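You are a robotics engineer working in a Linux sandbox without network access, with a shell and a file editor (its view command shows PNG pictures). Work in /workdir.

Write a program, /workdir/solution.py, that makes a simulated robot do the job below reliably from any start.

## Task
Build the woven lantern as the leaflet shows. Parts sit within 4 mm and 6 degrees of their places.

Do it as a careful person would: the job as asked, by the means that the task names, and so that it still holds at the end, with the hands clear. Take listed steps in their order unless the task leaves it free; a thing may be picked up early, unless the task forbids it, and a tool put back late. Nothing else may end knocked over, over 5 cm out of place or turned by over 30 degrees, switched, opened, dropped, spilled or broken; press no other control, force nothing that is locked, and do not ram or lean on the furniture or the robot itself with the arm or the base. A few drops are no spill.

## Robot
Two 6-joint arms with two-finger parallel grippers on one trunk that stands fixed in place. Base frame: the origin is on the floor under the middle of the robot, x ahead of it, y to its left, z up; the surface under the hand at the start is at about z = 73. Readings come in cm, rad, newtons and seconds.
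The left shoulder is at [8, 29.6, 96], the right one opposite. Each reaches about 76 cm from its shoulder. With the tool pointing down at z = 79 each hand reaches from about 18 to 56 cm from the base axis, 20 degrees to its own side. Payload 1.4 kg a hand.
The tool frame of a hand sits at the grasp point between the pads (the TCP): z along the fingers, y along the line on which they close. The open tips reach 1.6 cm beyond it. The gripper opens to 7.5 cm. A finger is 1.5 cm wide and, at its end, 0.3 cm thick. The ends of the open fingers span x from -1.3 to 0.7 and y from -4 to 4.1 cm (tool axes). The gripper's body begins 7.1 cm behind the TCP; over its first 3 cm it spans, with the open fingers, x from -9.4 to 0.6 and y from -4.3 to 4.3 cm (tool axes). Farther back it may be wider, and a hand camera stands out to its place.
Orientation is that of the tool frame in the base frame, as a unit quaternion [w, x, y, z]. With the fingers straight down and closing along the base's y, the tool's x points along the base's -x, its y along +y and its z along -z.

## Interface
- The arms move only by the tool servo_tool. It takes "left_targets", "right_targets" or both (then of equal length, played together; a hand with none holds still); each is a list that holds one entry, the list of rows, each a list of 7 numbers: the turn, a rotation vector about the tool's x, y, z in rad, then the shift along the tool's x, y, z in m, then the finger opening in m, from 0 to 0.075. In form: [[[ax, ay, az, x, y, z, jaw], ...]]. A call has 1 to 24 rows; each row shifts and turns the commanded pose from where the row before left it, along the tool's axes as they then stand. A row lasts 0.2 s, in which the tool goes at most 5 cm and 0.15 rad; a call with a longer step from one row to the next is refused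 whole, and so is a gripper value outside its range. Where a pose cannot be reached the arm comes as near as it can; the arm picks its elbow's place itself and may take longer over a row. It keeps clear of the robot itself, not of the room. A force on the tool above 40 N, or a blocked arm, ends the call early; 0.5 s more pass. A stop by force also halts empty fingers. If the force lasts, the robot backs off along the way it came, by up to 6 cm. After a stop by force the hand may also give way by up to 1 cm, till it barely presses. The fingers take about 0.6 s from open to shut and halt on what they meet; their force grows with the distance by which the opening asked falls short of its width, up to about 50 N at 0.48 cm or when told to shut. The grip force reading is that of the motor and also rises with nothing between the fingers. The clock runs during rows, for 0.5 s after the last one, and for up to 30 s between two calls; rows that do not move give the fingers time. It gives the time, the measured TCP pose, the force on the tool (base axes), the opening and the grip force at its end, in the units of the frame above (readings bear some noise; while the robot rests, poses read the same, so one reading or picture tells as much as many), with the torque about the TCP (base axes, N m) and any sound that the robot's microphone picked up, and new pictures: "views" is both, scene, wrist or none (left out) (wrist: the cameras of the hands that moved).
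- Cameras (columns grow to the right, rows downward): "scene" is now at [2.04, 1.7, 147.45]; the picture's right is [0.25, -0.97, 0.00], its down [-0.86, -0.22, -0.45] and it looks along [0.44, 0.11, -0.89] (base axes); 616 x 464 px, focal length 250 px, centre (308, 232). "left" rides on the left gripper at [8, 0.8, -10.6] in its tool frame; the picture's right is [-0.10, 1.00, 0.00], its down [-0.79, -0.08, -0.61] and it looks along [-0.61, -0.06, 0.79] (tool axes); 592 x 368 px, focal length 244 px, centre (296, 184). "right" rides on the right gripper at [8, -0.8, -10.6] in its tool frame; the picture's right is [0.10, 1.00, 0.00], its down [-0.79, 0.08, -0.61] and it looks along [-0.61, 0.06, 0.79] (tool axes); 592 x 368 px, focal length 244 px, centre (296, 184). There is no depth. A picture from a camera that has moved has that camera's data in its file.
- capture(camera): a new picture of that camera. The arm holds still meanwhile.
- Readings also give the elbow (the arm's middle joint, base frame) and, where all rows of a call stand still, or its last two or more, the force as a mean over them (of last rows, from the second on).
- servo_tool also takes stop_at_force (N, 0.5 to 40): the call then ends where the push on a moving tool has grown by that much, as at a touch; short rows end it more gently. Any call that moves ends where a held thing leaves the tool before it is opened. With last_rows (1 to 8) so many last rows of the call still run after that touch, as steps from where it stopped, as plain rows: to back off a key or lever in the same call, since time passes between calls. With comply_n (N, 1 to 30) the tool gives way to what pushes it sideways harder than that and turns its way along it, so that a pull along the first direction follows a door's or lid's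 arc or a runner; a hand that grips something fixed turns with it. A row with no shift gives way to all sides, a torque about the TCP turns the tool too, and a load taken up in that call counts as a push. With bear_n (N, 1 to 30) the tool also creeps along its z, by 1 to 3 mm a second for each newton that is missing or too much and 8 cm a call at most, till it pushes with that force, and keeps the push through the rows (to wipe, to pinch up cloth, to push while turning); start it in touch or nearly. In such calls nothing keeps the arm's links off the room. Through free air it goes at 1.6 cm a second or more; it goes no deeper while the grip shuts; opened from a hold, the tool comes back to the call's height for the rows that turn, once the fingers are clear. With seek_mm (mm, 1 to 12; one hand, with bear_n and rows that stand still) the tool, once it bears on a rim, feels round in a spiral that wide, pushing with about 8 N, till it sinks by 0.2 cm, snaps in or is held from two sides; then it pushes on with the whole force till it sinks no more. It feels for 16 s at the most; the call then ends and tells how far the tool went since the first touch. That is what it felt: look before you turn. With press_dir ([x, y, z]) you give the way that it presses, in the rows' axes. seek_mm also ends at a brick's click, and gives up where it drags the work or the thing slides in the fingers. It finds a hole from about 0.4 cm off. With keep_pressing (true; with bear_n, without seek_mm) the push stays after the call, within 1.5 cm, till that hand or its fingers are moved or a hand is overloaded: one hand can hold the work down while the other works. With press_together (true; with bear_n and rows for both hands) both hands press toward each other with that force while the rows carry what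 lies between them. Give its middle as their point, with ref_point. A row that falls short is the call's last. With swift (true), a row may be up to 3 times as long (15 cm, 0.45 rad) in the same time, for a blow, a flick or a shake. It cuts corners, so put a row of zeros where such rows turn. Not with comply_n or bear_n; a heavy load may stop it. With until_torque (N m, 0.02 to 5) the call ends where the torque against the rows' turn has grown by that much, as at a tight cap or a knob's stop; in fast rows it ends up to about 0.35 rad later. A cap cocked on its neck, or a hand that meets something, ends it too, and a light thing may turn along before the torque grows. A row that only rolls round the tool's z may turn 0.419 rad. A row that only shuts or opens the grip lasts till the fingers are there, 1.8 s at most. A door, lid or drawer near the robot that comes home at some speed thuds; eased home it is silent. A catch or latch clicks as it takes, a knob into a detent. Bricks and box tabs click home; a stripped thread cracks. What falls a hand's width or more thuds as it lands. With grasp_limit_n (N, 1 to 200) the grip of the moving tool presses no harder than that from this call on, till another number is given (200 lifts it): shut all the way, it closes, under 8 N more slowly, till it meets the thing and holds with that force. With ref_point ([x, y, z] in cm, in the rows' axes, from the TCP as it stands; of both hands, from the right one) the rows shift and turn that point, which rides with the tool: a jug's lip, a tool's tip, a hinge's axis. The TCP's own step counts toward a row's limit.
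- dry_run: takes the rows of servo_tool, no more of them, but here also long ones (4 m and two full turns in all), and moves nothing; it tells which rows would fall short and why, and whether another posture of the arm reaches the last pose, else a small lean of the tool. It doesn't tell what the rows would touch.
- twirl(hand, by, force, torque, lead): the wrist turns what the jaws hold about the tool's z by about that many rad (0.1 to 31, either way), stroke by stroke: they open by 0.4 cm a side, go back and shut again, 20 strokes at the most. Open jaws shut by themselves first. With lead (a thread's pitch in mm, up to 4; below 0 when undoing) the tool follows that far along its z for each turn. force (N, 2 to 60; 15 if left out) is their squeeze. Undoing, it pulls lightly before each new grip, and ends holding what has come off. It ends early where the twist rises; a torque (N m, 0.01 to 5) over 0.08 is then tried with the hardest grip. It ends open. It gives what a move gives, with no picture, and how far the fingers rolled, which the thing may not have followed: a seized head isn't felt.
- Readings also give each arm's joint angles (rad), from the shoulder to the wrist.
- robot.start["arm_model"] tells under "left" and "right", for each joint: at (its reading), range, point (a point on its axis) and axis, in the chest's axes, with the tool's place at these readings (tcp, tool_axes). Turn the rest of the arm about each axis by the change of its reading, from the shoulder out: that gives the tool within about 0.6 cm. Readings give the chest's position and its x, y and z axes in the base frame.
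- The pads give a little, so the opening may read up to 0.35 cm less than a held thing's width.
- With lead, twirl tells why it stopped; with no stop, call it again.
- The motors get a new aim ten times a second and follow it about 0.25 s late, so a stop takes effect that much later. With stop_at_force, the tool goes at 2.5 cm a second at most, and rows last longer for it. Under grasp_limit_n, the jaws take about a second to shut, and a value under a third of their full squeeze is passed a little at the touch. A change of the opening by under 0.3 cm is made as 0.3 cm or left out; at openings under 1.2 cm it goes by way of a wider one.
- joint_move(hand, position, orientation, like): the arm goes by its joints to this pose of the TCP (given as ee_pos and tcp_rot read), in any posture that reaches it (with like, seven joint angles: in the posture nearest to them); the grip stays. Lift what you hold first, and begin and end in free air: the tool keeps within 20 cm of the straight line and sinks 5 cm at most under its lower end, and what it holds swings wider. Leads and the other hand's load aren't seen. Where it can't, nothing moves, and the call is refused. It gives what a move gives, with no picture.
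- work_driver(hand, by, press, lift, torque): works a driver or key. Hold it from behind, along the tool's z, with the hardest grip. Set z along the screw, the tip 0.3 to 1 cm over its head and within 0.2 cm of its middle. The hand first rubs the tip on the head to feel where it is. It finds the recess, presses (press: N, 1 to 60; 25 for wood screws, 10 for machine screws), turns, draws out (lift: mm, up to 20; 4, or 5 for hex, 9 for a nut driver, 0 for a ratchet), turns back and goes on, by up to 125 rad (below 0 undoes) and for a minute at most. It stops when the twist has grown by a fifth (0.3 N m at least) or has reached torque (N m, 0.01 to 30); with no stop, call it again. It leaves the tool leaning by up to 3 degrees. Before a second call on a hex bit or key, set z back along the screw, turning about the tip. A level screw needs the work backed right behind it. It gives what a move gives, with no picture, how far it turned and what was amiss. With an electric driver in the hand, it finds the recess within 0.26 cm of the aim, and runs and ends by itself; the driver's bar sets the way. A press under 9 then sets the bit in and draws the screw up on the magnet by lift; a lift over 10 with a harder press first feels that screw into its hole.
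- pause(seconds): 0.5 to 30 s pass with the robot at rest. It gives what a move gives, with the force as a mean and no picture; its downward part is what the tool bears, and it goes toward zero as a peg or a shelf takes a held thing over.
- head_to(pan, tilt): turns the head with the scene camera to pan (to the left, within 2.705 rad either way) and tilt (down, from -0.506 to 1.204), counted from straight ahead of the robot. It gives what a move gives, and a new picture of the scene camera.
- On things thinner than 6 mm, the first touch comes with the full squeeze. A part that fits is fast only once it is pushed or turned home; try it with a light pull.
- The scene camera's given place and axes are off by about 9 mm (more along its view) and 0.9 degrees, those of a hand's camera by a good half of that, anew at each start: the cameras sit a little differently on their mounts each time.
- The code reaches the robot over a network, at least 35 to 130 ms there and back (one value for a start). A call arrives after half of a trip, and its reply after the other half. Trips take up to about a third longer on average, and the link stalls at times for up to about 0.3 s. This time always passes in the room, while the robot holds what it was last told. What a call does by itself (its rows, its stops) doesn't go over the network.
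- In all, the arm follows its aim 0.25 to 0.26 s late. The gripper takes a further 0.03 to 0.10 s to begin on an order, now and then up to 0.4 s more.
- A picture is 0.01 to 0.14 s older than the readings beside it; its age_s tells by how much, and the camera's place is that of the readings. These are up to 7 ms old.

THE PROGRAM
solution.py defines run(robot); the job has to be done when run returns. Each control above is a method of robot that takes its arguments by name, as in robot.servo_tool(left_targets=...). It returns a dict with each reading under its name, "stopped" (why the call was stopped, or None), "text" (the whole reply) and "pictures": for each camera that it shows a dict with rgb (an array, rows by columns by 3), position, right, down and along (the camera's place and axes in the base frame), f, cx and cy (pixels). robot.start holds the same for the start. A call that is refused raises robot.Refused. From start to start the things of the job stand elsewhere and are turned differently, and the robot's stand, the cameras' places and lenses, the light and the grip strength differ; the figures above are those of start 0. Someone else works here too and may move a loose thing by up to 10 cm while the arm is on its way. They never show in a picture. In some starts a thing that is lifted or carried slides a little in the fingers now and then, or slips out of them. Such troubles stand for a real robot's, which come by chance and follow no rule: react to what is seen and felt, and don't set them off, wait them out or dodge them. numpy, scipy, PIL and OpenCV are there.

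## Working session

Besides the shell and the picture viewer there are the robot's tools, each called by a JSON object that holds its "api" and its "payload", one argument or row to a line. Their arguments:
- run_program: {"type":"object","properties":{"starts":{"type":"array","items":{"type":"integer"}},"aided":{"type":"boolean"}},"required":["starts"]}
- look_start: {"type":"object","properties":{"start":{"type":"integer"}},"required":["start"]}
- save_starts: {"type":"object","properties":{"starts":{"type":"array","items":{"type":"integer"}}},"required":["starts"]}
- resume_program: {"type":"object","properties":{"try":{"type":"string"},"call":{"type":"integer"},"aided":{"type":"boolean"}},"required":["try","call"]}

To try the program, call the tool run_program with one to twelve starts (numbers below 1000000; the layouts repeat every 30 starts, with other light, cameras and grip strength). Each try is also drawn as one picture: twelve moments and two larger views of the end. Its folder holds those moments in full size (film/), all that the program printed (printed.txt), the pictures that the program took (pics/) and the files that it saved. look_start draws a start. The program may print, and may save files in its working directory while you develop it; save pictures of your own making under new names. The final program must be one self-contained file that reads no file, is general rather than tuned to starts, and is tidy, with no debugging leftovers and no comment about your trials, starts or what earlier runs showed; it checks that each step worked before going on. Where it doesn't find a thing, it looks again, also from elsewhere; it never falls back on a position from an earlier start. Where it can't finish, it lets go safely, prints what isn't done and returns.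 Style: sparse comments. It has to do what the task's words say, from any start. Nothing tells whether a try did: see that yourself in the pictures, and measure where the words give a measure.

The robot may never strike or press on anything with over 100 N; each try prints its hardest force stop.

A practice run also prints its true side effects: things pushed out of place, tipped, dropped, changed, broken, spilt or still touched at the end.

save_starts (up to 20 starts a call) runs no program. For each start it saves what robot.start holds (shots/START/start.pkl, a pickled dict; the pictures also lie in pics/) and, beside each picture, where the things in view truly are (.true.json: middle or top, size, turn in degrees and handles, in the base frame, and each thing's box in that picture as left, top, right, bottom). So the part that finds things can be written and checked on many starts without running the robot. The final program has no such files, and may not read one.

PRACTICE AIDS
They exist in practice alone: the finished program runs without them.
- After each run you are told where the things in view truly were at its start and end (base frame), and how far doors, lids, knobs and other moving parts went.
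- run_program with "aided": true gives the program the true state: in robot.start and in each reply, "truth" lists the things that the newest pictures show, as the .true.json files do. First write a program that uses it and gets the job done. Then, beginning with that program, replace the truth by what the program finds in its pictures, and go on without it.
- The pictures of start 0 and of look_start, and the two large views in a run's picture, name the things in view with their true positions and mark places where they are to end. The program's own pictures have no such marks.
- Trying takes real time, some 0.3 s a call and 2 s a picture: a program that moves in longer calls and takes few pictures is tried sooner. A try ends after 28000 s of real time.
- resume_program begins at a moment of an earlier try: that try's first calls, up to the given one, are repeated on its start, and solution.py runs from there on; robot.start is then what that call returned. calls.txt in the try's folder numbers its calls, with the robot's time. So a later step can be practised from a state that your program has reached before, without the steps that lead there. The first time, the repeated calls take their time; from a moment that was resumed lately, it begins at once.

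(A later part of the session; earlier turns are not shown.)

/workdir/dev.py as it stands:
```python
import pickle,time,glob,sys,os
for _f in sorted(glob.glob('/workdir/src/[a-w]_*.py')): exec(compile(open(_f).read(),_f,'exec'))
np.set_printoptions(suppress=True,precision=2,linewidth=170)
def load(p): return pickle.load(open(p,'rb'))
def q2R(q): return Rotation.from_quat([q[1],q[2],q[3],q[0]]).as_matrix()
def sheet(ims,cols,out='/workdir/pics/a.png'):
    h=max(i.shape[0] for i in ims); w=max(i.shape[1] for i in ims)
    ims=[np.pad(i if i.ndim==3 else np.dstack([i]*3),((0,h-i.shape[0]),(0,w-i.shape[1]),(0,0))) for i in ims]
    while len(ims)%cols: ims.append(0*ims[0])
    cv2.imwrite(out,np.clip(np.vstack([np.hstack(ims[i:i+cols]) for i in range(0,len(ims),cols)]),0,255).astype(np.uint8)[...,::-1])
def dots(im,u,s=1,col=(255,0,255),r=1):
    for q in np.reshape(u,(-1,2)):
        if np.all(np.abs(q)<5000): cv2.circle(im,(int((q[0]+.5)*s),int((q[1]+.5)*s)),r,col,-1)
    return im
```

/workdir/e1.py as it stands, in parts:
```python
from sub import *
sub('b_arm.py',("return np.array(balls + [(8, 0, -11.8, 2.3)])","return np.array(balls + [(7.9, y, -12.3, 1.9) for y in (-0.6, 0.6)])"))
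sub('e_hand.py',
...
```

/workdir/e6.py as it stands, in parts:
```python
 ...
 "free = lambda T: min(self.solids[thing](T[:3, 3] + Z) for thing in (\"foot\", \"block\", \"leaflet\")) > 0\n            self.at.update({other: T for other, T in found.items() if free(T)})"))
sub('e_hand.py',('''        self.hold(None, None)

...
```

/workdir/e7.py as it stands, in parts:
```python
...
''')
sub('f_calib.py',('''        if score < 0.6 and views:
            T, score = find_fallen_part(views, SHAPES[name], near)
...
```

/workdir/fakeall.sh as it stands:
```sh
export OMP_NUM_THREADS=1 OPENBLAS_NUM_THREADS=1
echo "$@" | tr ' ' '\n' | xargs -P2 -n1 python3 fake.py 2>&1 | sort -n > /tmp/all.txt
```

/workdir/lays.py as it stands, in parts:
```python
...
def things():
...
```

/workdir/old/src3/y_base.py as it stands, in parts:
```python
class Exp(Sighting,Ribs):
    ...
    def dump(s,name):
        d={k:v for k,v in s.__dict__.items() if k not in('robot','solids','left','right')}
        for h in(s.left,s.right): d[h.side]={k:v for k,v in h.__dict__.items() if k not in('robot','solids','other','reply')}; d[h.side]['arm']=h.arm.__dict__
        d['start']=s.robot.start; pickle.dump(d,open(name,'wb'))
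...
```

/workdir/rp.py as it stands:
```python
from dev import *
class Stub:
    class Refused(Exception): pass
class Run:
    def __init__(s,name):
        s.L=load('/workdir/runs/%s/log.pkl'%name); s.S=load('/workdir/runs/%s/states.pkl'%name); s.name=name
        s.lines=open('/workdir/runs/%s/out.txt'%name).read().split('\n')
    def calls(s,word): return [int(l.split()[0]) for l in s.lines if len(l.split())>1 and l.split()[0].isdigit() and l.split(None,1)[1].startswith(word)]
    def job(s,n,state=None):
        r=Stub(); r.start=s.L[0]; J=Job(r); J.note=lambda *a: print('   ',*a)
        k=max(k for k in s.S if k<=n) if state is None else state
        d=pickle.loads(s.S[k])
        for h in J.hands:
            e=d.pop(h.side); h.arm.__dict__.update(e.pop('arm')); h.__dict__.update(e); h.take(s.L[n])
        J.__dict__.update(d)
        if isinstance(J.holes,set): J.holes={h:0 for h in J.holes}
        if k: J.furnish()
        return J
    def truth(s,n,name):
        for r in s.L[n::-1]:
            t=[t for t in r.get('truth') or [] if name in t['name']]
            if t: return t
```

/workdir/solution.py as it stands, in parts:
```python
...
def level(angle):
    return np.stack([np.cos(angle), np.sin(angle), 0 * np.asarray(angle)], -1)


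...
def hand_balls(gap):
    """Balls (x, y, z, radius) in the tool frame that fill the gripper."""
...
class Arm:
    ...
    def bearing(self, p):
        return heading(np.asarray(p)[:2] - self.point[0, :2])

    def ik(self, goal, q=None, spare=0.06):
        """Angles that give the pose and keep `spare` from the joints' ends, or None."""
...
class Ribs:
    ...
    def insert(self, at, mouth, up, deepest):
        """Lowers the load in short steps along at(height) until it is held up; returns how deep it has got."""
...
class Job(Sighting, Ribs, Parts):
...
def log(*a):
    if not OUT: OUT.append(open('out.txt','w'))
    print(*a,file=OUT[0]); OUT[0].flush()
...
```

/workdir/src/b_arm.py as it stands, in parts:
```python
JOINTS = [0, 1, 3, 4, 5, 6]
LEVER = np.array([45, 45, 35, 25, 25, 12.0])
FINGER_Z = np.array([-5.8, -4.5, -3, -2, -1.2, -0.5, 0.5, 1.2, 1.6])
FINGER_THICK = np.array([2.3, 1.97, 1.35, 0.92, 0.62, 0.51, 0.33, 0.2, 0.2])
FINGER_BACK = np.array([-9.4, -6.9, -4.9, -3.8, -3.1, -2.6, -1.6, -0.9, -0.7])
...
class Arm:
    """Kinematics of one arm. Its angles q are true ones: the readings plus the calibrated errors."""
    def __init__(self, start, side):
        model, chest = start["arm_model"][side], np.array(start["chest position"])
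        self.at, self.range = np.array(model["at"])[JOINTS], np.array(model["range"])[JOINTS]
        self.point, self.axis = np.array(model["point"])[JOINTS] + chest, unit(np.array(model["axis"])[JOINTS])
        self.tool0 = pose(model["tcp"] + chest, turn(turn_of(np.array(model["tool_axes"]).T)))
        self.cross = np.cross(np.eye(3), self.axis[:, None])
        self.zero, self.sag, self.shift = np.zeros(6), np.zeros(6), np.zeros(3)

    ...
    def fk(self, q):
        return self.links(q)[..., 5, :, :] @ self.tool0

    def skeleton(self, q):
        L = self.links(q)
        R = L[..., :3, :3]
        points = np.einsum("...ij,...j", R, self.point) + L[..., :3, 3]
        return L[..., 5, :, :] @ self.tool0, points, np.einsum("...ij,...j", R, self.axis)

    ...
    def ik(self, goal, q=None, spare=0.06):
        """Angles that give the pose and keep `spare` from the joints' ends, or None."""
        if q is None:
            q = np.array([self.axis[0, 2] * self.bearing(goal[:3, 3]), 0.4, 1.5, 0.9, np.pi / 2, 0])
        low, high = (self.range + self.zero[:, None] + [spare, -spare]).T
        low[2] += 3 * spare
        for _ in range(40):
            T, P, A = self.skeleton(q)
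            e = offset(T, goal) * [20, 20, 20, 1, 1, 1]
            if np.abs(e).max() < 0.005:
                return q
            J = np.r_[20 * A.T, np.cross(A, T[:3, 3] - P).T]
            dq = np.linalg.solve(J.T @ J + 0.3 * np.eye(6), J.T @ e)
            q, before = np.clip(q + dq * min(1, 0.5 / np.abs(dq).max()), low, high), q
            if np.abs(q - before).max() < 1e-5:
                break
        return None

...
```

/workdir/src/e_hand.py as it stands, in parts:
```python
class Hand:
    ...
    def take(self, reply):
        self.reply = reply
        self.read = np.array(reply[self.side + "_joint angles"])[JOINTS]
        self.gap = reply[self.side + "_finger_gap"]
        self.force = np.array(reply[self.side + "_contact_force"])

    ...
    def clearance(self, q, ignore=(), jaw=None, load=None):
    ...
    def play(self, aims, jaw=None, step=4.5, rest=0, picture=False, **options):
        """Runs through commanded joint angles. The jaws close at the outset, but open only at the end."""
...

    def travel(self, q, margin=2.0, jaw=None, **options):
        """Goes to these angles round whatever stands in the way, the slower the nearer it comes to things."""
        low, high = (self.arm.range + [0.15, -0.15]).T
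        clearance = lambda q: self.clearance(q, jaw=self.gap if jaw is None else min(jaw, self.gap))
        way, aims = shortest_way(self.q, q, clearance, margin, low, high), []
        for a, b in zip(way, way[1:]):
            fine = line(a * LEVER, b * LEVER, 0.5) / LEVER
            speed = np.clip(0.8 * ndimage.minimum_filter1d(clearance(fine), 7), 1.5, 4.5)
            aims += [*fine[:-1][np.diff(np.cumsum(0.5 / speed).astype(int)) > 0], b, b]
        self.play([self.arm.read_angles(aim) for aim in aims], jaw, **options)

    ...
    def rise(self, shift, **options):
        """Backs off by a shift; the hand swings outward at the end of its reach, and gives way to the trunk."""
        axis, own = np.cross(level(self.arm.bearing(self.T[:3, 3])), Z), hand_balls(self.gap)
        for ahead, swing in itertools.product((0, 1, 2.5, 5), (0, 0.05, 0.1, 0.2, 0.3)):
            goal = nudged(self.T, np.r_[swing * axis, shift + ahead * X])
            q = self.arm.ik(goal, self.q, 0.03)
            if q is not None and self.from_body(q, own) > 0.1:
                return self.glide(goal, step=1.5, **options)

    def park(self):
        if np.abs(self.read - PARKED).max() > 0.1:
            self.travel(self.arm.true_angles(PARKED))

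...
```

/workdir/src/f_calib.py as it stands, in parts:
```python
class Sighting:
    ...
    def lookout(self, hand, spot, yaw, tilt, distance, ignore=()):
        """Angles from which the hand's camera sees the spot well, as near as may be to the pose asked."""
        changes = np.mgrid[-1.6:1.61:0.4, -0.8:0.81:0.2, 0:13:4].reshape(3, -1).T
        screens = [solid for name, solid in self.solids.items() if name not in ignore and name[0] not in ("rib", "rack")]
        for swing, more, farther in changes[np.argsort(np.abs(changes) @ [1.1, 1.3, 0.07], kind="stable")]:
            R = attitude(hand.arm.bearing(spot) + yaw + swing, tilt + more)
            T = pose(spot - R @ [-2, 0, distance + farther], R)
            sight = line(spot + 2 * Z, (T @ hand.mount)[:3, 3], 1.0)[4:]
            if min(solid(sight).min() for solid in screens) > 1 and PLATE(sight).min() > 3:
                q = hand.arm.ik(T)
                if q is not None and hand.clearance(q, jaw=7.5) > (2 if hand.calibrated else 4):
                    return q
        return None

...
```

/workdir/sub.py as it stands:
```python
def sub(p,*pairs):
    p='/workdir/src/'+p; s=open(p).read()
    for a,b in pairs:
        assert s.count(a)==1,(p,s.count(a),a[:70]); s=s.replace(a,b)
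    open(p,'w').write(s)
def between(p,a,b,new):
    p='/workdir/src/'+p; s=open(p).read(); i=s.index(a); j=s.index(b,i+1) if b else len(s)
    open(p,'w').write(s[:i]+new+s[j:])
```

```bash
cd /workdir && cat src/x_log.py src/y_base.py; cat > q.py <<'E'
from rp import *
np.set_printoptions(precision=3,suppress=True,linewidth=200)
R=Run('032_start61')
print(sorted(R.S))
J=R.job(32)
h=J.right
for n in (26,27,28,29,30,31,32,33,36):
    r=R.L[n]; rd=np.array(r['right_joint angles'])[JOINTS]
    print(n, h.as_read.fk(rd)[:3,3]-r['right_ee_pos'], r.get('args',None) and list(r['args']))
print(R.L[33].keys())
print(R.L[33]['text'])
E
python3 q.py
```

```text
import pickle, traceback
np.set_printoptions(suppress=True,precision=2,linewidth=170)
OUT=[]
def log(*a):
    if not OUT: OUT.append(open('out.txt','w'))
    print(*a,file=OUT[0]); OUT[0].flush()
class Spy:
    def __init__(s,robot): s.r=robot; s.start=robot.start; s.Refused=robot.Refused; s.L=[robot.start]
    def __getattr__(s,n):
        def call(**k):
            r=getattr(s.r,n)(**k); s.L.append(r)
            extra=[l for l in r['text'].split('\n') if l and not l.startswith(('left_','right_','chest','head','time','left joints','right joints','Picture','pictures','taken'))]
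            if extra or r.get('stopped'): log('  #',len(s.L)-1,n,r.get('stopped'),[e[:200] for e in extra])
            return r
        return call
    def n(s): return len(s.L)-1
    def truth(s,name):
        for r in s.L[::-1]:
            t=[t for t in r.get('truth') or [] if name in t['name']]
            if t: return t
    def save(s): pickle.dump(s.L,open('log.pkl','wb'))
import os
final_run=run
def note(s,*a): log(s.robot.n(),*a)
Job.note=note
_attempt=Job.attempt
def attempt(s,step,*args):
    n=s.robot.n()
    if s.skip and step.__name__ in('get_bearings',) or step.__name__=='add_candle' and 'candle' in s.placed or s.skip and step.__name__=='add_ring' and args[0] in s.placed: return
    d={k:v for k,v in s.__dict__.items() if k not in('robot','solids','left','right','hands','skip')}
    for h in s.hands: d[h.side]={k:v for k,v in h.__dict__.items() if k not in('robot','solids','other','reply','as_read')}; d[h.side]['arm']=h.arm.__dict__
    STATES[n]=pickle.dumps(d); log(n,'STEP',step.__name__,*[a for a in args if isinstance(a,str)])
    return _attempt(s,step,*args)
Job.attempt=attempt; Job.skip=False; STATES={}
_init=Job.__init__
def init(s,robot):
    if RESUME:
        old=pickle.load(open('/workdir/runs/%s/log.pkl'%RESUME[0],'rb'))[:RESUME[1]+1]; now=robot.start; robot.start=old[0]; robot.L=old
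        _init(s,robot); STATES.update({k:v for k,v in pickle.load(open('/workdir/runs/%s/states.pkl'%RESUME[0],'rb')).items() if k<=RESUME[1]})
        d=pickle.loads(STATES[RESUME[1]])
        for h in s.hands:
            e=d.pop(h.side); h.arm.__dict__.update(e.pop('arm')); h.__dict__.update(e); h.take(now)
        s.__dict__.update(d); s.skip=True; s.furnish()
    else: _init(s,robot)
Job.__init__=init
def run(robot):
    robot=Spy(robot)
    try: final_run(robot)
    except Exception: log(traceback.format_exc()); print('EXC')
    robot.save(); pickle.dump(STATES,open('states.pkl','wb'))
[0, 9]
26 [-0.028 -0.015  0.006] None
27 [ 0.008 -0.022  0.018] None
28 [0.009 0.025 0.052] None
29 [ 0.027  0.003 -0.01 ] None
30 [0.041 0.046 0.064] None
31 [-0.002  0.021  0.027] None
32 [0.018 0.035 0.059] None
33 [ 0.017 -0.02  -0.005] None
36 [ 0.018  0.007 -0.044] None
dict_keys(['stopped', 'text', 'time', 'left_ee_pos', 'left_tcp_rot', 'left_contact_force', 'left_mean force', 'left_ft_torque', 'left_finger_gap', 'left_finger_force', 'left_joint angles', 'left_elbow', 'right_ee_pos', 'right_tcp_rot', 'right_contact_force', 'right_mean force', 'right_ft_torque', 'right_finger_gap', 'right_finger_force', 'right_joint angles', 'right_elbow', "right joints allow a turn about the tool's z of", 'chest position', 'chest axes', 'head pan, tilt', 'truth', 'pictures'])
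time: 117.4
left_ee_pos: [9.95, 54.06, 101.18]
left_tcp_rot: [0.012, -0.642, 0.766, 0.018]
left_contact_force: [0.4, 1.7, 0.0]
left_mean force: [0.18, 0.3, 0.06]
left_ft_torque: [0.02, 0.01, 0.01]
left_finger_gap: 7.47
left_finger_force: 0.0
left_joint angles: [-1.398, 0.028, 0.0, 1.665, 1.407, 1.583, -0.003]
left_elbow: [6.5, 32.71, 122.39]
right_ee_pos: [52.34, -4.87, 96.69]
right_tcp_rot: [0.217, -0.013, 0.976, 0.006]
right_contact_force: [-0.3, -2.0, -2.4]
right_mean force: [-1.53, -0.76, -1.63]
right_ft_torque: [0.01, -0.01, -0.02]
right_finger_gap: 7.51
right_finger_force: 0.1
right_joint angles: [0.522, 1.183, 0.0, 0.017, 1.548, 1.768, 0.457]
right_elbow: [28.9, -16.79, 105.99]
right joints allow a turn about the tool's z of: [1.571, -2.618]
chest position: [0.01, 0.01, 96.0]
chest axes: [[1.0, 0.0, 0.0], [0.0, 1.0, 0.0], [0.0, 0.0, 1.0]]
head pan, tilt: [0.25, 1.0]
```

```bash
cd /workdir && cat build.py sub.py && cat > q.py <<'E'
from sub import *
sub('e_hand.py',
('''    def travel(self, q, margin=2.0, jaw=None, **options):
        """Goes to these angles round whatever stands in the way, the slower the nearer it comes to things."""
''','''    def bend_elbow(self):
        """Rows do not lead out of a stretched elbow; a move by the joints does."""
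        if self.read[2] < 0.15:
            aim = self.read + [0, -0.27, 0.5, -0.23, 0, 0]
            T = self.as_read.fk(aim)
            quaternion = np.roll(Rotation.from_matrix(T[:3, :3]).as_quat(), 1)
            self.take(self.robot.joint_move(hand=self.side, position=T[:3, 3].tolist(), orientation=quaternion.tolist(),
                                            like=np.insert(aim, 2, 0).tolist()))
            self.aim = aim

    def travel(self, q, margin=2.0, jaw=None, **options):
        """Goes to these angles round whatever stands in the way, the slower the nearer it comes to things."""
        self.bend_elbow()
'''),
('''        axis, own = np.cross(level(self.arm.bearing(self.T[:3, 3])), Z), hand_balls(self.gap)
''','''        self.bend_elbow()
        axis, own = np.cross(level(self.arm.bearing(self.T[:3, 3])), Z), hand_balls(self.gap)
'''))
sub('f_calib.py',('''                q = hand.arm.ik(T)
                if q is not None and hand.clearance(q, jaw=7.5)''','''                q = hand.arm.ik(T, spare=0.1)
                if q is not None and hand.clearance(q, jaw=7.5)'''))
E
python3 q.py
cat > q.py <<'E'
from rp import *
R=Run('032_start61')
d=pickle.loads(R.S[9])
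for s in('left','right'):
    d[s]['aim']=np.array(R.L[35][s+'_joint angles'])[JOINTS]
R.S[35]=pickle.dumps(d); pickle.dump(R.S,open('runs/032_start61/states.pkl','wb'))
E
python3 q.py
cat > src/z_elbow.py <<'E'
def build(s):
    h=s.right
    log('before',h.read)
    h.rise(4*Z); log('risen',h.read,h.aim)
    h.park(); log('parked',h.read,h.aim)
Job.build=build
E
python3 build.py dev 032_start61 35 z_elbow.py; tail -8 solution.py
```

```text
# build.py final | dev [TRY CALL] [extra.py]
import glob,sys,re
src=''.join(open(f).read() for f in sorted(glob.glob('/workdir/src/[a-w]_*.py')))
a=sys.argv[1:]
if a[0]=='final': src=re.sub(r'(?m)^ *self\.note\(.*\n','',src)
else:
    ex=[x for x in a[1:] if x.endswith('.py')]; a=[x for x in a if x not in ex]
    src+='RESUME=%r\n'%((a[1],int(a[2])) if len(a)>1 else None,)+''.join(open('/workdir/src/'+f).read() for f in ['x_log.py','y_base.py']+ex)
open('/workdir/solution.py','w').write(src.rstrip()+'\n')
def sub(p,*pairs):
    p='/workdir/src/'+p; s=open(p).read()
    for a,b in pairs:
        assert s.count(a)==1,(p,s.count(a),a[:70]); s=s.replace(a,b)
    open(p,'w').write(s)
def between(p,a,b,new):
    p='/workdir/src/'+p; s=open(p).read(); i=s.index(a); j=s.index(b,i+1) if b else len(s)
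    open(p,'w').write(s[:i]+new+s[j:])
    except Exception: log(traceback.format_exc()); print('EXC')
    robot.save(); pickle.dump(STATES,open('states.pkl','wb'))
def build(s):
    h=s.right
    log('before',h.read)
    h.rise(4*Z); log('risen',h.read,h.aim)
    h.park(); log('parked',h.read,h.aim)
Job.build=build
```

{"api": "resume_program", "payload": {
  "try": "032_start61",
  "call": 35,
  "aided": true
}}

```text
start 61: the program ran to its end; ended at 158 s after 7 calls; force stops 0; side effects: none; picture: runs/033_start61/film.png
truly, at the start (base frame, cm): drilled lantern foot middle [32.6, 18.0, 74.5], turned 102.0 degrees; battery candle middle [60.2, -5.9, 76.3], turned -19.0 degrees; cane rib middle [45.5, -1.7, 82.5], turned 90.0 degrees; cane rib middle [45.5, -5.9, 82.5], turned 90.0 degrees; cane rib middle [45.5, -10.1, 82.5], turned 90.0 degrees; cane rib middle [45.5, -14.3, 82.5], turned 90.0 degrees; cane rib middle [50.5, -1.7, 82.5], turned 90.0 degrees; cane rib middle [50.5, -5.9, 82.5], turned 90.0 degrees; cane rib middle [50.5, -10.1, 82.5], turned 90.0 degrees; cane rib middle [50.5, -14.3, 82.5], turned 90.0 degrees; black lantern band middle [30.9, 56.0, 74.5], turned 62.0 degrees; wide openwork band middle [46.7, 36.7, 74.5], turned -89.0 degrees; striped lantern band middle [32.7, -8.8, 74.5], turned -103.0 degrees; narrow openwork band middle [49.7, 57.6, 74.5], turned -85.0 degrees; red lantern band middle [31.2, 36.7, 74.5], turned -165.0 degrees; black lantern crown middle [53.0, -25.8, 74.3], turned 101.0 degrees
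truly, at the end (base frame, cm): drilled lantern foot middle [32.6, 18.0, 74.5], turned 102.0 degrees; battery candle middle [65.3, -6.8, 74.9], turned -100.0 degrees; cane rib middle [45.5, -1.7, 82.5], turned 90.0 degrees; cane rib middle [45.5, -5.9, 82.5], turned 90.0 degrees; cane rib middle [45.5, -10.1, 82.5], turned 90.0 degrees; cane rib middle [45.5, -14.3, 82.5], turned 90.0 degrees; cane rib middle [50.5, -1.7, 82.5], turned 90.0 degrees; cane rib middle [50.5, -5.9, 82.5], turned 90.0 degrees; cane rib middle [50.5, -10.1, 82.5], turned 90.0 degrees; cane rib middle [50.5, -14.3, 82.5], turned 90.0 degrees; black lantern band middle [30.9, 56.0, 74.5], turned 62.0 degrees; wide openwork band middle [46.7, 36.7, 74.5], turned -89.0 degrees; striped lantern band middle [32.7, -8.8, 74.5], turned -103.0 degrees; narrow openwork band middle [49.7, 57.6, 74.5], turned -85.0 degrees; red lantern band middle [31.2, 36.7, 74.5], turned -165.0 degrees; black lantern crown middle [53.0, -25.8, 74.3], turned 101.0 degrees
The lantern is built.
```

```bash
cd /workdir && cat runs/033_start61/out.txt | cut -c1-250; (time bash fakeall.sh 1 14) 2>&1 | tail -5; tail -20 /tmp/all.txt | cut -c1-200
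```

```text
before [0.52 1.18 0.02 1.55 1.77 0.46]
risen [0.53 1.16 0.02 1.55 1.78 0.47] [0.52 0.91 0.52 1.32 1.77 0.46]
parked [-1.4   0.02  1.69  1.39  1.57  0.  ] [-1.4   0.02  1.68  1.4   1.57  0.  ]

real	1m44.912s
user	3m3.065s
sys	0m1.019s
1 cand:t50 H3 tight0.5 H tight0.5 H tight0.4 9.2 V(19/32/37,-72/32/37) 7.2 5.4 3.4 1.4 S1.8 S1.8 S1.8 S1.9 S1.9 S2.0 S2.0 S1.8 ferry-r-crow(33,-1) 0.2 82s
14 cand:t-38 ferry-r-cand(33,-10) H3 tight0.4 H tight0.4 H tight0.4 blac:t-37 5.2 V(3/32/37,-88/32/37) 7.0 ferry-r-stri(27,-22) 5.4 3.4 red :t-11 1.6 S1.8 S1.7 S1.8 S1.9 S1.9 S1.9 S1.9 S1.9 0.2 104s
```

```bash
cd /workdir && cat runs/033_start61/calls.txt | tail -9; cat > q.py <<'E'
from rp import *
np.set_printoptions(precision=3,suppress=True,linewidth=200)
R=Run('033_start61')
for n in range(35,len(R.L)):
    r=R.L[n]; print(n,r['time'],np.array(r['right_joint angles']),r['right_ee_pos'],r['stopped'])
print(R.L[36]['text'])
E
python3 q.py
```

```text
34 143.3 s servo_tool
35 144.5 s servo_tool
36 145.8 s joint_move
37 146.9 s joint_move
38 152.5 s servo_tool
39 153.9 s servo_tool
40 155.3 s servo_tool
41 156.5 s servo_tool
42 157.9 s servo_tool
35 144.5 [0.522 1.18  0.    0.019 1.548 1.768 0.459] [52.31, -4.91, 96.8] None
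36 145.8 [0.525 1.164 0.    0.021 1.548 1.777 0.466] [52.32, -4.87, 97.54] None
37 146.9 [0.524 1.152 0.    0.021 1.548 1.775 0.461] [52.28, -4.94, 98.19] None
38 152.5 [-1.241  0.113  0.     1.548  1.41   1.59   0.045] [14.73, -55.8, 101.71] None
39 153.9 [-1.401  0.019  0.     1.689  1.391  1.574  0.003] [10.06, -53.85, 100.79] None
40 155.3 [-1.401  0.019  0.     1.689  1.391  1.574  0.003] [10.07, -53.85, 100.8] None
41 156.5 [-1.401  0.019  0.     1.689  1.391  1.573  0.003] [10.07, -53.85, 100.8] None
42 157.9 [-1.398 -0.042  0.     1.587  1.456  1.576  0.005] [10.1, -53.92, 104.6] None
time: 145.8
left_ee_pos: [10.13, 53.9, 101.28]
left_tcp_rot: [0.013, -0.643, 0.766, 0.018]
left_contact_force: [-1.2, -0.9, 0.9]
left_ft_torque: [-0.04, -0.02, -0.04]
left_finger_gap: 7.47
left_finger_force: 0.0
left_joint angles: [-1.393, 0.024, 0.0, 1.665, 1.412, 1.581, 0.003]
left_elbow: [6.49, 32.61, 122.39]
right_ee_pos: [52.32, -4.87, 97.54]
right_tcp_rot: [0.225, -0.008, 0.974, 0.008]
right_contact_force: [0.2, 0.5, -1.0]
right_ft_torque: [0.06, 0.0, -0.03]
right_finger_gap: 7.51
right_finger_force: 0.0
right_joint angles: [0.525, 1.164, 0.0, 0.021, 1.548, 1.777, 0.466]
right_elbow: [28.71, -16.79, 106.39]
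chest position: [0.01, 0.01, 96.0]
chest axes: [[1.0, 0.0, 0.0], [0.0, 1.0, 0.0], [0.0, 0.0, 1.0]]
head pan, tilt: [0.25, 1.0]
```

```bash
cd /workdir && cat > q.py <<'E'
from rp import *
np.set_printoptions(precision=3,suppress=True,linewidth=200)
R=Run('033_start61')
a=Arm(R.L[0],'right')
for e in (-.2,-.1,0,.03,.06,.1,.15,.2,.27,.35,.43,.5,.7,1):
    T,P,A=a.skeleton(np.array([0,1,e,1,1.57,0]))
    d=P[3]-P[1]; d-=A[1]*(d@A[1])
    print(e,np.linalg.norm(d).round(3))
import glob
for f in sorted(glob.glob('runs/0[23]*/log.pkl')):
    try: L=load(f)
    except Exception: continue
    o=[]
    for s in('left','right'):
        e=np.array([r[s+'_joint angles'][3] for r in L if s+'_joint angles' in r]); o.append((e.min(),int((e<0.3).sum()),int((e<0.15).sum())))
    print(f,o)
E
python3 q.py
```

```text
-0.2 50.375
-0.1 50.875
0 51.248
0.03 51.335
0.06 51.411
0.1 51.493
0.15 51.567
0.2 51.609
0.27 51.614
0.35 51.542
0.43 51.388
0.5 51.185
0.7 50.263
1 47.942
runs/020_start4/log.pkl [(np.float64(0.51), 0, 0), (np.float64(0.33), 0, 0)]
runs/020_start8/log.pkl [(np.float64(1.215), 0, 0), (np.float64(1.58), 0, 0)]
runs/022_start0/log.pkl [(np.float64(1.74), 0, 0), (np.float64(1.44), 0, 0)]
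runs/022_start8/log.pkl [(np.float64(1.616), 0, 0), (np.float64(1.651), 0, 0)]
runs/023_start0/log.pkl [(np.float64(0.571), 0, 0), (np.float64(0.916), 0, 0)]
runs/023_start8/log.pkl [(np.float64(0.555), 0, 0), (np.float64(1.096), 0, 0)]
runs/024_start1/log.pkl [(np.float64(0.501), 0, 0), (np.float64(0.88), 0, 0)]
runs/024_start5/log.pkl [(np.float64(0.56), 0, 0), (np.float64(1.026), 0, 0)]
runs/025_start31/log.pkl [(np.float64(0.454), 0, 0), (np.float64(0.934), 0, 0)]
runs/025_start53/log.pkl [(np.float64(0.393), 0, 0), (np.float64(1.206), 0, 0)]
runs/026_start39/log.pkl [(np.float64(0.316), 0, 0), (np.float64(1.124), 0, 0)]
runs/026_start48/log.pkl [(np.float64(0.457), 0, 0), (np.float64(0.845), 0, 0)]
runs/027_start44/log.pkl [(np.float64(0.356), 0, 0), (np.float64(1.314), 0, 0)]
runs/027_start83/log.pkl [(np.float64(0.422), 0, 0), (np.float64(1.19), 0, 0)]
runs/028_start35/log.pkl [(np.float64(0.784), 0, 0), (np.float64(1.033), 0, 0)]
runs/028_start37/log.pkl [(np.float64(0.829), 0, 0), (np.float64(1.07), 0, 0)]
runs/029_start50/log.pkl [(np.float64(0.419), 0, 0), (np.float64(1.491), 0, 0)]
runs/029_start59/log.pkl [(np.float64(0.508), 0, 0), (np.float64(0.314), 0, 0)]
runs/030_start50/log.pkl [(np.float64(0.419), 0, 0), (np.float64(1.491), 0, 0)]
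runs/031_start66/log.pkl [(np.float64(0.34), 0, 0), (np.float64(0.503), 0, 0)]
runs/031_start73/log.pkl [(np.float64(0.777), 0, 0), (np.float64(1.487), 0, 0)]
runs/032_start61/log.pkl [(np.float64(0.312), 0, 0), (np.float64(0.017), 8, 6)]
runs/032_start74/log.pkl [(np.float64(0.403), 0, 0), (np.float64(0.604), 0, 0)]
runs/033_start61/log.pkl [(np.float64(0.312), 0, 0), (np.float64(0.017), 7, 5)]
```

```bash
cd /workdir && cat > q.py <<'E'
from sub import *
sub('e_hand.py',
('''        """Rows do not lead out of a stretched elbow; a move by the joints does."""
        if self.read[2] < 0.15:
            aim = self.read + [0, -0.27, 0.5, -0.23, 0, 0]
''','''        """Rows do not lead out of an overstretched elbow; a move by the joints does."""
        if self.read[2] < STRETCHED:
            aim = self.read + (0.85 - self.read[2]) * np.array([0, -0.54, 1, -0.46, 0, 0])
'''))
sub('b_arm.py',
('''LEVER = np.array([45, 45, 35, 25, 25, 12.0])
''','''LEVER = np.array([45, 45, 35, 25, 25, 12.0])
STRETCHED = 0.25
'''),
('''        self.point, self.axis = np.array''','''        self.range[2, 0] = STRETCHED + 0.04
        self.point, self.axis = np.array'''),
('low[2] += 3 * spare','low[2] += 2 * spare'))
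E
python3 q.py; python3 build.py dev 032_start61 35 z_elbow.py
```

```text
(no output)
```

{"api": "resume_program", "payload": {
  "try": "032_start61",
  "call": 35
}}

```text
start 61: the program ran to its end; ended at 159 s after 8 calls; force stops 0; side effects: none; picture: runs/034_start61/film.png
truly, at the start (base frame, cm): drilled lantern foot middle [32.6, 18.0, 74.5], turned 102.0 degrees; battery candle middle [60.2, -5.9, 76.3], turned -19.0 degrees; cane rib middle [45.5, -1.7, 82.5], turned 90.0 degrees; cane rib middle [45.5, -5.9, 82.5], turned 90.0 degrees; cane rib middle [45.5, -10.1, 82.5], turned 90.0 degrees; cane rib middle [45.5, -14.3, 82.5], turned 90.0 degrees; cane rib middle [50.5, -1.7, 82.5], turned 90.0 degrees; cane rib middle [50.5, -5.9, 82.5], turned 90.0 degrees; cane rib middle [50.5, -10.1, 82.5], turned 90.0 degrees; cane rib middle [50.5, -14.3, 82.5], turned 90.0 degrees; black lantern band middle [30.9, 56.0, 74.5], turned 62.0 degrees; wide openwork band middle [46.7, 36.7, 74.5], turned -89.0 degrees; striped lantern band middle [32.7, -8.8, 74.5], turned -103.0 degrees; narrow openwork band middle [49.7, 57.6, 74.5], turned -85.0 degrees; red lantern band middle [31.2, 36.7, 74.5], turned -165.0 degrees; black lantern crown middle [53.0, -25.8, 74.3], turned 101.0 degrees
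truly, at the end (base frame, cm): drilled lantern foot middle [32.6, 18.0, 74.5], turned 102.0 degrees; battery candle middle [65.3, -6.8, 74.9], turned -100.0 degrees; cane rib middle [45.5, -1.7, 82.5], turned 90.0 degrees; cane rib middle [45.5, -5.9, 82.5], turned 90.0 degrees; cane rib middle [45.5, -10.1, 82.5], turned 90.0 degrees; cane rib middle [45.5, -14.3, 82.5], turned 90.0 degrees; cane rib middle [50.5, -1.7, 82.5], turned 90.0 degrees; cane rib middle [50.5, -5.9, 82.5], turned 90.0 degrees; cane rib middle [50.5, -10.1, 82.5], turned 90.0 degrees; cane rib middle [50.5, -14.3, 82.5], turned 90.0 degrees; black lantern band middle [30.9, 56.0, 74.5], turned 62.0 degrees; wide openwork band middle [46.7, 36.7, 74.5], turned -89.0 degrees; striped lantern band middle [32.7, -8.8, 74.5], turned -103.0 degrees; narrow openwork band middle [49.7, 57.6, 74.5], turned -85.0 degrees; red lantern band middle [31.2, 36.7, 74.5], turned -165.0 degrees; black lantern crown middle [53.0, -25.8, 74.3], turned 101.0 degrees
Not finished: the right arm was held up. Ribs missing: 8; parts missing: candle, black band, wide openwork band, striped band, narrow openwork band, red band, crown.
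```

```bash
cd /workdir && cat runs/034_start61/out.txt | cut -c1-250; tail -8 runs/034_start61/calls.txt; cat > q.py <<'E'
from rp import *
np.set_printoptions(precision=3,suppress=True,linewidth=200)
R=Run('034_start61')
for n in range(35,len(R.L)):
    r=R.L[n]; print(n,r['time'],np.array(r['right_joint angles']),r['right_ee_pos'],r['stopped'])
E
python3 q.py
```

```text
before [0.52 1.18 0.02 1.55 1.77 0.46]
risen [0.52 1.18 0.02 1.55 1.77 0.46] [0.52 0.73 0.85 1.17 1.77 0.46]
  # 38 servo_tool None ['right hand out of reach, approached as far as the arm can: row 6 (row 6: joint 4 at its end (1 is at the shoulder); short by 1.9 cm and 0.035 rad)']
36 145.6 s joint_move
37 146.6 s joint_move
38 148.6 s servo_tool
39 150.0 s servo_tool
40 151.2 s servo_tool
41 152.4 s joint_move
42 153.8 s servo_tool
43 158.8 s servo_tool
35 144.5 [0.522 1.18  0.    0.019 1.548 1.768 0.459] [52.31, -4.91, 96.8] None
36 145.6 [0.522 1.18  0.    0.019 1.548 1.768 0.459] [52.31, -4.9, 96.78] None
37 146.6 [0.522 1.18  0.    0.019 1.548 1.768 0.459] [52.3, -4.9, 96.78] None
38 148.6 [0.23  1.023 0.    0.243 1.527 1.738 0.393] [55.48, -19.57, 98.87] None
39 150.0 [0.23  1.021 0.    0.243 1.527 1.74  0.393] [55.47, -19.59, 98.9] None
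40 151.2 [0.23  1.021 0.    0.244 1.525 1.74  0.393] [55.47, -19.57, 98.9] None
41 152.4 [0.23  0.702 0.    0.845 1.253 1.74  0.394] [52.65, -20.22, 98.72] None
42 153.8 [0.23  0.707 0.    0.688 1.36  1.74  0.394] [52.56, -20.29, 102.48] None
43 158.8 [-1.401  0.012  0.     1.691  1.398  1.573  0.002] [10.07, -53.65, 100.95] None
```

```bash
cd /workdir && cat > q.py <<'E'
from sub import *
sub('e_hand.py',
('''        if self.read[2] < STRETCHED:
            aim = self.read + (0.85 - self.read[2]) * np.array([0, -0.54, 1, -0.46, 0, 0])
''','''        if self.read[2] < STRETCHED:
            straight, aim = self.read + np.outer([0.3, 0.85] - self.read[2], [0, -0.54, 1, -0.46, 0, 0])
            self.play([straight], rest=3)
'''))
E
python3 q.py; python3 build.py dev 032_start61 35 z_elbow.py
```

```text
(no output)
```

{"api": "resume_program", "payload": {
  "try": "032_start61",
  "call": 35,
  "aided": true
}}

```text
start 61: the program ran to its end; ended at 162 s after 10 calls; force stops 0; side effects: none; picture: runs/035_start61/film.png
truly, at the start (base frame, cm): drilled lantern foot middle [32.6, 18.0, 74.5], turned 102.0 degrees; battery candle middle [60.2, -5.9, 76.3], turned -19.0 degrees; cane rib middle [45.5, -1.7, 82.5], turned 90.0 degrees; cane rib middle [45.5, -5.9, 82.5], turned 90.0 degrees; cane rib middle [45.5, -10.1, 82.5], turned 90.0 degrees; cane rib middle [45.5, -14.3, 82.5], turned 90.0 degrees; cane rib middle [50.5, -1.7, 82.5], turned 90.0 degrees; cane rib middle [50.5, -5.9, 82.5], turned 90.0 degrees; cane rib middle [50.5, -10.1, 82.5], turned 90.0 degrees; cane rib middle [50.5, -14.3, 82.5], turned 90.0 degrees; black lantern band middle [30.9, 56.0, 74.5], turned 62.0 degrees; wide openwork band middle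 [46.7, 36.7, 74.5], turned -89.0 degrees; striped lantern band middle [32.7, -8.8, 74.5], turned -103.0 degrees; narrow openwork band middle [49.7, 57.6, 74.5], turned -85.0 degrees; red lantern band middle [31.2, 36.7, 74.5], turned -165.0 degrees; black lantern crown middle [53.0, -25.8, 74.3], turned 101.0 degrees
truly, at the end (base frame, cm): drilled lantern foot middle [32.6, 18.0, 74.5], turned 102.0 degrees; battery candle middle [65.3, -6.8, 74.9], turned -100.0 degrees; cane rib middle [45.5, -1.7, 82.5], turned 90.0 degrees; cane rib middle [45.5, -5.9, 82.5], turned 90.0 degrees; cane rib middle [45.5, -10.1, 82.5], turned 90.0 degrees; cane rib middle [45.5, -14.3, 82.5], turned 90.0 degrees; cane rib middle [50.5, -1.7, 82.5], turned 90.0 degrees; cane rib middle [50.5, -5.9, 82.5], turned 90.0 degrees; cane rib middle [50.5, -10.1, 82.5], turned 90.0 degrees; cane rib middle [50.5, -14.3, 82.5], turned 90.0 degrees; black lantern band middle [30.9, 56.0, 74.5], turned 62.0 degrees; wide openwork band middle [46.7, 36.7, 74.5], turned -89.0 degrees; striped lantern band middle [32.7, -8.8, 74.5], turned -103.0 degrees; narrow openwork band middle [49.7, 57.6, 74.5], turned -85.0 degrees; red lantern band middle [31.2, 36.7, 74.5], turned -165.0 degrees; black lantern crown middle [53.0, -25.8, 74.3], turned 101.0 degrees
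The lantern is built.
```

```bash
cd /workdir && cat runs/035_start61/out.txt | cut -c1-250; tail -8 runs/035_start61/calls.txt; sed -i 's/034_/035_/' q.py;  cat > q.py <<'E'
from rp import *
np.set_printoptions(precision=3,suppress=True,linewidth=200)
R=Run('035_start61')
for n in range(35,len(R.L)):
    r=R.L[n]; print(n,r['time'],np.array(r['right_joint angles']),r['right_ee_pos'],r['stopped'])
E
python3 q.py
```

```text
before [0.52 1.18 0.02 1.55 1.77 0.46]
risen [0.53 1.17 0.02 1.55 1.77 0.47] [0.52 0.73 0.85 1.17 1.77 0.46]
parked [-1.39  0.03  1.67  1.41  1.58  0.01] [-1.4   0.02  1.68  1.4   1.57  0.  ]
38 148.6 s servo_tool
39 149.9 s joint_move
40 155.5 s servo_tool
41 156.7 s servo_tool
42 158.1 s servo_tool
43 159.3 s servo_tool
44 160.7 s servo_tool
45 161.9 s servo_tool
35 144.5 [0.522 1.18  0.    0.019 1.548 1.768 0.459] [52.31, -4.91, 96.8] None
36 146.0 [0.525 1.173 0.    0.019 1.548 1.775 0.469] [52.31, -4.8, 97.1] None
37 147.0 [0.525 1.173 0.    0.019 1.548 1.775 0.469] [52.31, -4.8, 97.11] None
38 148.6 [0.525 1.121 0.    0.112 1.517 1.773 0.466] [52.11, -4.95, 97.54] None
39 149.9 [0.525 1.07  0.    0.175 1.546 1.773 0.471] [50.85, -5.62, 98.25] None
40 155.5 [-1.299  0.077  0.     1.599  1.412  1.585  0.033] [12.88, -54.99, 101.5] None
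41 156.7 [-1.393  0.031  0.     1.672  1.405  1.576  0.009] [10.25, -53.96, 100.94] None
42 158.1 [-1.393  0.031  0.     1.672  1.405  1.576  0.009] [10.26, -53.95, 100.94] None
43 159.3 [-1.393  0.031  0.     1.672  1.405  1.576  0.009] [10.26, -53.95, 100.94] None
44 160.7 [-1.391 -0.028  0.     1.564  1.473  1.58   0.01 ] [10.25, -53.96, 104.83] None
45 161.9 [-1.4    0.014  0.     1.682  1.403  1.573  0.   ] [10.1, -53.72, 101.07] None
```

```bash
cd /workdir && cat > q.py <<'E'
from sub import *
between('e_hand.py','    def bend_elbow','    def travel','')
sub('e_hand.py',('''things."""
        self.bend_elbow()
''','''things."""
'''),('''trunk."""
        self.bend_elbow()
''','''trunk."""
'''))
sub('b_arm.py',('STRETCHED = 0.25\n',''),('self.range[2, 0] = STRETCHED + 0.04','self.range[2, 0] = 0.29  # just short of the stretched elbow'))
E
python3 q.py; rm src/z_elbow.py
python3 build.py final; cat fakeall.sh; (time bash fakeall.sh 1 10 23 18 2 24 4 9) 2>&1 | tail -4; cat /tmp/all.txt | cut -c1-220
```

```text
export OMP_NUM_THREADS=1 OPENBLAS_NUM_THREADS=1
echo "$@" | tr ' ' '\n' | xargs -P2 -n1 python3 fake.py 2>&1 | sort -n > /tmp/all.txt

real	5m54.150s
user	11m30.110s
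sys	0m3.860s
1 cand:t50 H3 tight0.5 H tight0.5 H tight0.4 9.2 V(19/32/37,-72/32/37) 7.2 5.4 3.4 1.4 S1.8 S1.8 S1.8 S1.9 S1.9 S2.0 S2.0 S1.8 ferry-r-crow(33,-1) 0.2 76s
2 H3 tight0.4 9.2 V(31/32/36,-60/32/36) 7.0 stri:t39 4.8 3.0 red :t0 1.4 S2.0 S2.0 S1.9 S1.9 S1.9 S1.8 S1.8 S1.8 0.2 90s
4 cand:t40 ferry-r-cand(27,-4) H7 tight0.4 9.2 V(20/32/36,-71/32/36) 7.0 ferry-r-stri(33,-7) 5.4 narr:t39 3.4 red :t0 1.6 S1.7 S2.0 S1.8 S1.9 S1.9 S0.8 S1.9 S1.8 0.2 100s
9 H5 tight0.5 H2 tight0.3 blac:t-37 5.0 V(12/32/37,-79/32/37) 7.2 ferry-r-stri(24,-25) 5.2 3.4 red :t0 1.6 S1.8 S1.7 S1.8 S1.9 S1.9 S1.9 S1.9 S1.8 0.2 93s
10 H3 tight0.4 9.2 V(20/32/37,-71/32/37) 7.0 5.4 3.4 red :t-11 1.2 S1.9 S1.9 S1.9 S1.9 S1.9 S2.0 S1.9 S1.9 ferry-r-crow(30,-1) 0.2 68s
18 H5 9.2 V(25/32/36,-65/32/36) 7.4 stri:t48 5.0 3.4 1.4 S1.9 S1.1 S1.8 S1.7 S1.8 S1.6 S1.8 S1.9 0.2 76s
23 H8 9.4 V(18/32/37,-73/32/37) 7.4 ferry-r-stri(24,-19) 5.4 3.2 1.4 S2.0 S1.7 S2.0 S1.7 S1.8 S1.2 S1.9 S1.9 0.2 100s
24 H2 tight0.5 H tight0.3 blac:t48 8.0 V(30/32/37,-61/32/37) 7.2 stri:t48 4.8 3.4 red :t0 1.6 S2.0 S1.9 S1.8 S1.8 S1.8 S1.9 S1.9 S1.9 0.2 89s
```

```bash
cd /workdir && python3 build.py dev
```

```text
(no output)
```

{"api": "run_program", "payload": {
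  "starts": [91,104],
  "aided": true
}}

```text
start 91: the program ran to its end; ended at 794 s after 317 calls; force stops 0; side effects: none; picture: runs/036_start91/film.png
truly, at the start (base frame, cm): drilled lantern foot middle [32.6, 18.0, 74.5], turned 102.0 degrees; battery candle middle [60.2, -5.9, 76.3], turned -19.0 degrees; cane rib middle [45.5, -1.7, 82.5], turned 90.0 degrees; cane rib middle [45.5, -5.9, 82.5], turned 90.0 degrees; cane rib middle [45.5, -10.1, 82.5], turned 90.0 degrees; cane rib middle [45.5, -14.3, 82.5], turned 90.0 degrees; cane rib middle [50.5, -1.7, 82.5], turned 90.0 degrees; cane rib middle [50.5, -5.9, 82.5], turned 90.0 degrees; cane rib middle [50.5, -10.1, 82.5], turned 90.0 degrees; cane rib middle [50.5, -14.3, 82.5], turned 90.0 degrees; wide openwork band middle [46.7, 36.7, 74.5], turned -89.0 degrees; striped lantern band middle [32.7, -8.8, 74.5], turned -103.0 degrees; narrow openwork band middle [49.7, 57.6, 74.5], turned -85.0 degrees; red lantern band middle [31.2, 36.7, 74.5], turned -165.0 degrees; black lantern crown middle [53.0, -25.8, 74.3], turned 101.0 degrees
truly, at the end (base frame, cm): drilled lantern foot middle [31.9, 18.8, 74.5], turned 107.0 degrees; battery candle middle [31.9, 18.9, 78.5], turned 17.0 degrees; cane rib middle [35.7, 16.3, 82.5], turned 141.0 degrees; cane rib middle [36.3, 20.2, 82.5], turned 104.0 degrees; cane rib middle [33.7, 23.0, 82.5], turned -83.0 degrees; cane rib middle [33.1, 14.4, 82.5], turned -115.0 degrees; cane rib middle [50.5, -1.7, 82.5], turned 90.0 degrees; cane rib middle [50.5, -5.9, 82.5], turned 90.0 degrees; cane rib middle [50.5, -10.1, 82.5], turned 90.0 degrees; cane rib middle [41.4, 19.0, 73.4], turned 23.0 degrees; black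 lantern band middle [30.9, 56.0, 74.5], turned 62.0 degrees; wide openwork band middle [46.7, 36.7, 74.5], turned -89.0 degrees; striped lantern band middle [32.7, -8.8, 74.5], turned -103.0 degrees; narrow openwork band middle [49.7, 57.6, 74.5], turned -85.0 degrees; red lantern band middle [31.2, 36.7, 74.5], turned -165.0 degrees; black lantern crown middle [53.0, -25.8, 74.3], turned 101.0 degrees
Not finished: a hole of the foot is not in its place. Ribs missing: 5; parts missing: black band, wide openwork band, striped band, narrow openwork band, red band, crown.

start 104: the program ran to its end; ended at 1333 s after 649 calls; force stops 0; side effects: none; picture: runs/036_start104/film.png
truly, at the start (base frame, cm): drilled lantern foot middle [27.9, 11.6, 74.5], turned 95.0 degrees; battery candle middle [18.8, -21.3, 76.3], turned 17.0 degrees; cane rib middle [40.5, -6.7, 82.5], turned 90.0 degrees; cane rib middle [40.5, -10.9, 82.5], turned 90.0 degrees; cane rib middle [40.5, -15.1, 82.5], turned 90.0 degrees; cane rib middle [40.5, -19.3, 82.5], turned 90.0 degrees; cane rib middle [45.5, -6.7, 82.5], turned 90.0 degrees; cane rib middle [45.5, -10.9, 82.5], turned 90.0 degrees; cane rib middle [45.5, -15.1, 82.5], turned 90.0 degrees; cane rib middle [45.5, -19.3, 82.5], turned 90.0 degrees; black lantern band middle [23.4, 49.7, 74.5], turned -86.0 degrees; wide openwork band middle [41.8, 30.0, 74.5], turned -87.0 degrees; striped lantern band middle [34.7, -35.9, 74.5], turned 20.0 degrees; narrow openwork band middle [43.1, 49.0, 74.5], turned -167.0 degrees; red lantern band middle [24.7, 31.2, 74.5], turned -81.0 degrees; black lantern crown middle [24.2, -6.3, 74.3], turned 42.0 degrees
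truly, at the end (base frame, cm): drilled lantern foot middle [27.9, 11.6, 74.5], turned 95.0 degrees; battery candle middle [27.9, 11.5, 78.5], turned 110.0 degrees; cane rib middle [31.3, 8.6, 82.5], turned 61.0 degrees; cane rib middle [28.1, 7.0, 82.5], turned 92.0 degrees; cane rib middle [25.1, 7.9, 82.5], turned -58.0 degrees; cane rib middle [32.4, 11.9, 82.5], turned -52.0 degrees; cane rib middle [27.3, 16.1, 82.5], turned -29.0 degrees; black lantern band middle [27.8, 11.5, 76.6], turned -108.0 degrees; wide openwork band middle [27.9, 11.7, 79.5], turned -127.0 degrees; striped lantern band middle [28.0, 11.4, 82.4], turned 138.0 degrees; narrow openwork band middle [27.9, 11.5, 85.3], turned 127.0 degrees; red lantern band middle [27.9, 11.6, 88.2], turned -56.0 degrees; black lantern crown middle [28.0, 11.4, 91.0], turned 71.0 degrees; cream inner hoop middle [26.8, -64.5, 73.7], turned -90.0 degrees
The lantern is built.
```

```bash
cd /workdir && cat lg.sh && bash lg.sh 036_start91 | cut -c1-200 | head -120
```

```text
grep -vE "^[0-9]+ (sight|   in|   top|   at|   stack|rack|STEP|offer|locate|zero|held|anchor|off|pick|count|over|ring|stray\?$2)" runs/$1/out.txt | cut -c1-${3:-150}
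11 bearings [32.73 18.28 75.  ] [48.31 -7.84 76.45] [ 0.33 -0.92  0.  ] ['wide openwork band', 'crown', 'narrow openwork band', 'striped band', 'red b
34 candle [0.16 0.06 0.39] 0.64
174 stray left 0.2 0 [32.16 16.18 78.4  35.73 23.43 62.2 ]
180 stray right 0.07 0 [20.68  9.78 83.18 30.13 15.65 68.9 ]
188 stray left 0.14 0 [34.27 15.3  85.93 31.49 29.58 96.7 ]
193 stray right 0.08 0 [33.57 17.3  66.8  41.66 22.87 51.6 ]
220 TROUBLE add_rib a hole of the foot is not in its place
225 survey {'wide openwork band': array([46.4, 36.8]), 'narrow openwork band': array([49.2, 58. ]), 'crown': array([ 53.6, -25.2]), 'striped band': ar
227 foot [-0.   -0.    0.11 -0.54  0.86 -0.05] 0.8035714285714286
228 TROUBLE add_rib a hole of the foot is not in its place
234 survey {'crown': array([ 53.6, -25.2]), 'wide openwork band': array([46.4, 37.2]), 'narrow openwork band': array([49.2, 58. ]), 'striped band': ar
236 foot [ 0.   -0.   -0.    0.02 -0.01 -0.06] 0.7901785714285714
238 TROUBLE add_rib a hole of the foot is not in its place
243 survey {'crown': array([ 53.6, -25.2]), 'wide openwork band': array([46.4, 36.8]), 'narrow openwork band': array([49.2, 58. ]), 'striped band': ar
245 foot [-0.    0.01  0.   -0.13  0.01 -0.14] 0.7857142857142857
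276 felt -2.4352477382883353
290 TROUBLE add_rib a hole of the foot is not in its place
296 survey {'crown': array([ 53.6, -25.2]), 'wide openwork band': array([46.4, 36.8]), 'narrow openwork band': array([49.2, 58. ]), 'striped band': ar
298 foot [-0.   -0.   -0.02  0.01 -0.1  -0.08] 0.7678571428571429
300 TROUBLE add_rib a hole of the foot is not in its place
305 survey {'crown': array([ 53.6, -25.2]), 'wide openwork band': array([46.4, 37.2]), 'narrow openwork band': array([49.2, 58. ]), 'striped band': ar
307 foot [ 0.    0.    0.   -0.04  0.04 -0.1 ] 0.7544642857142857
309 TROUBLE add_rib a hole of the foot is not in its place
```

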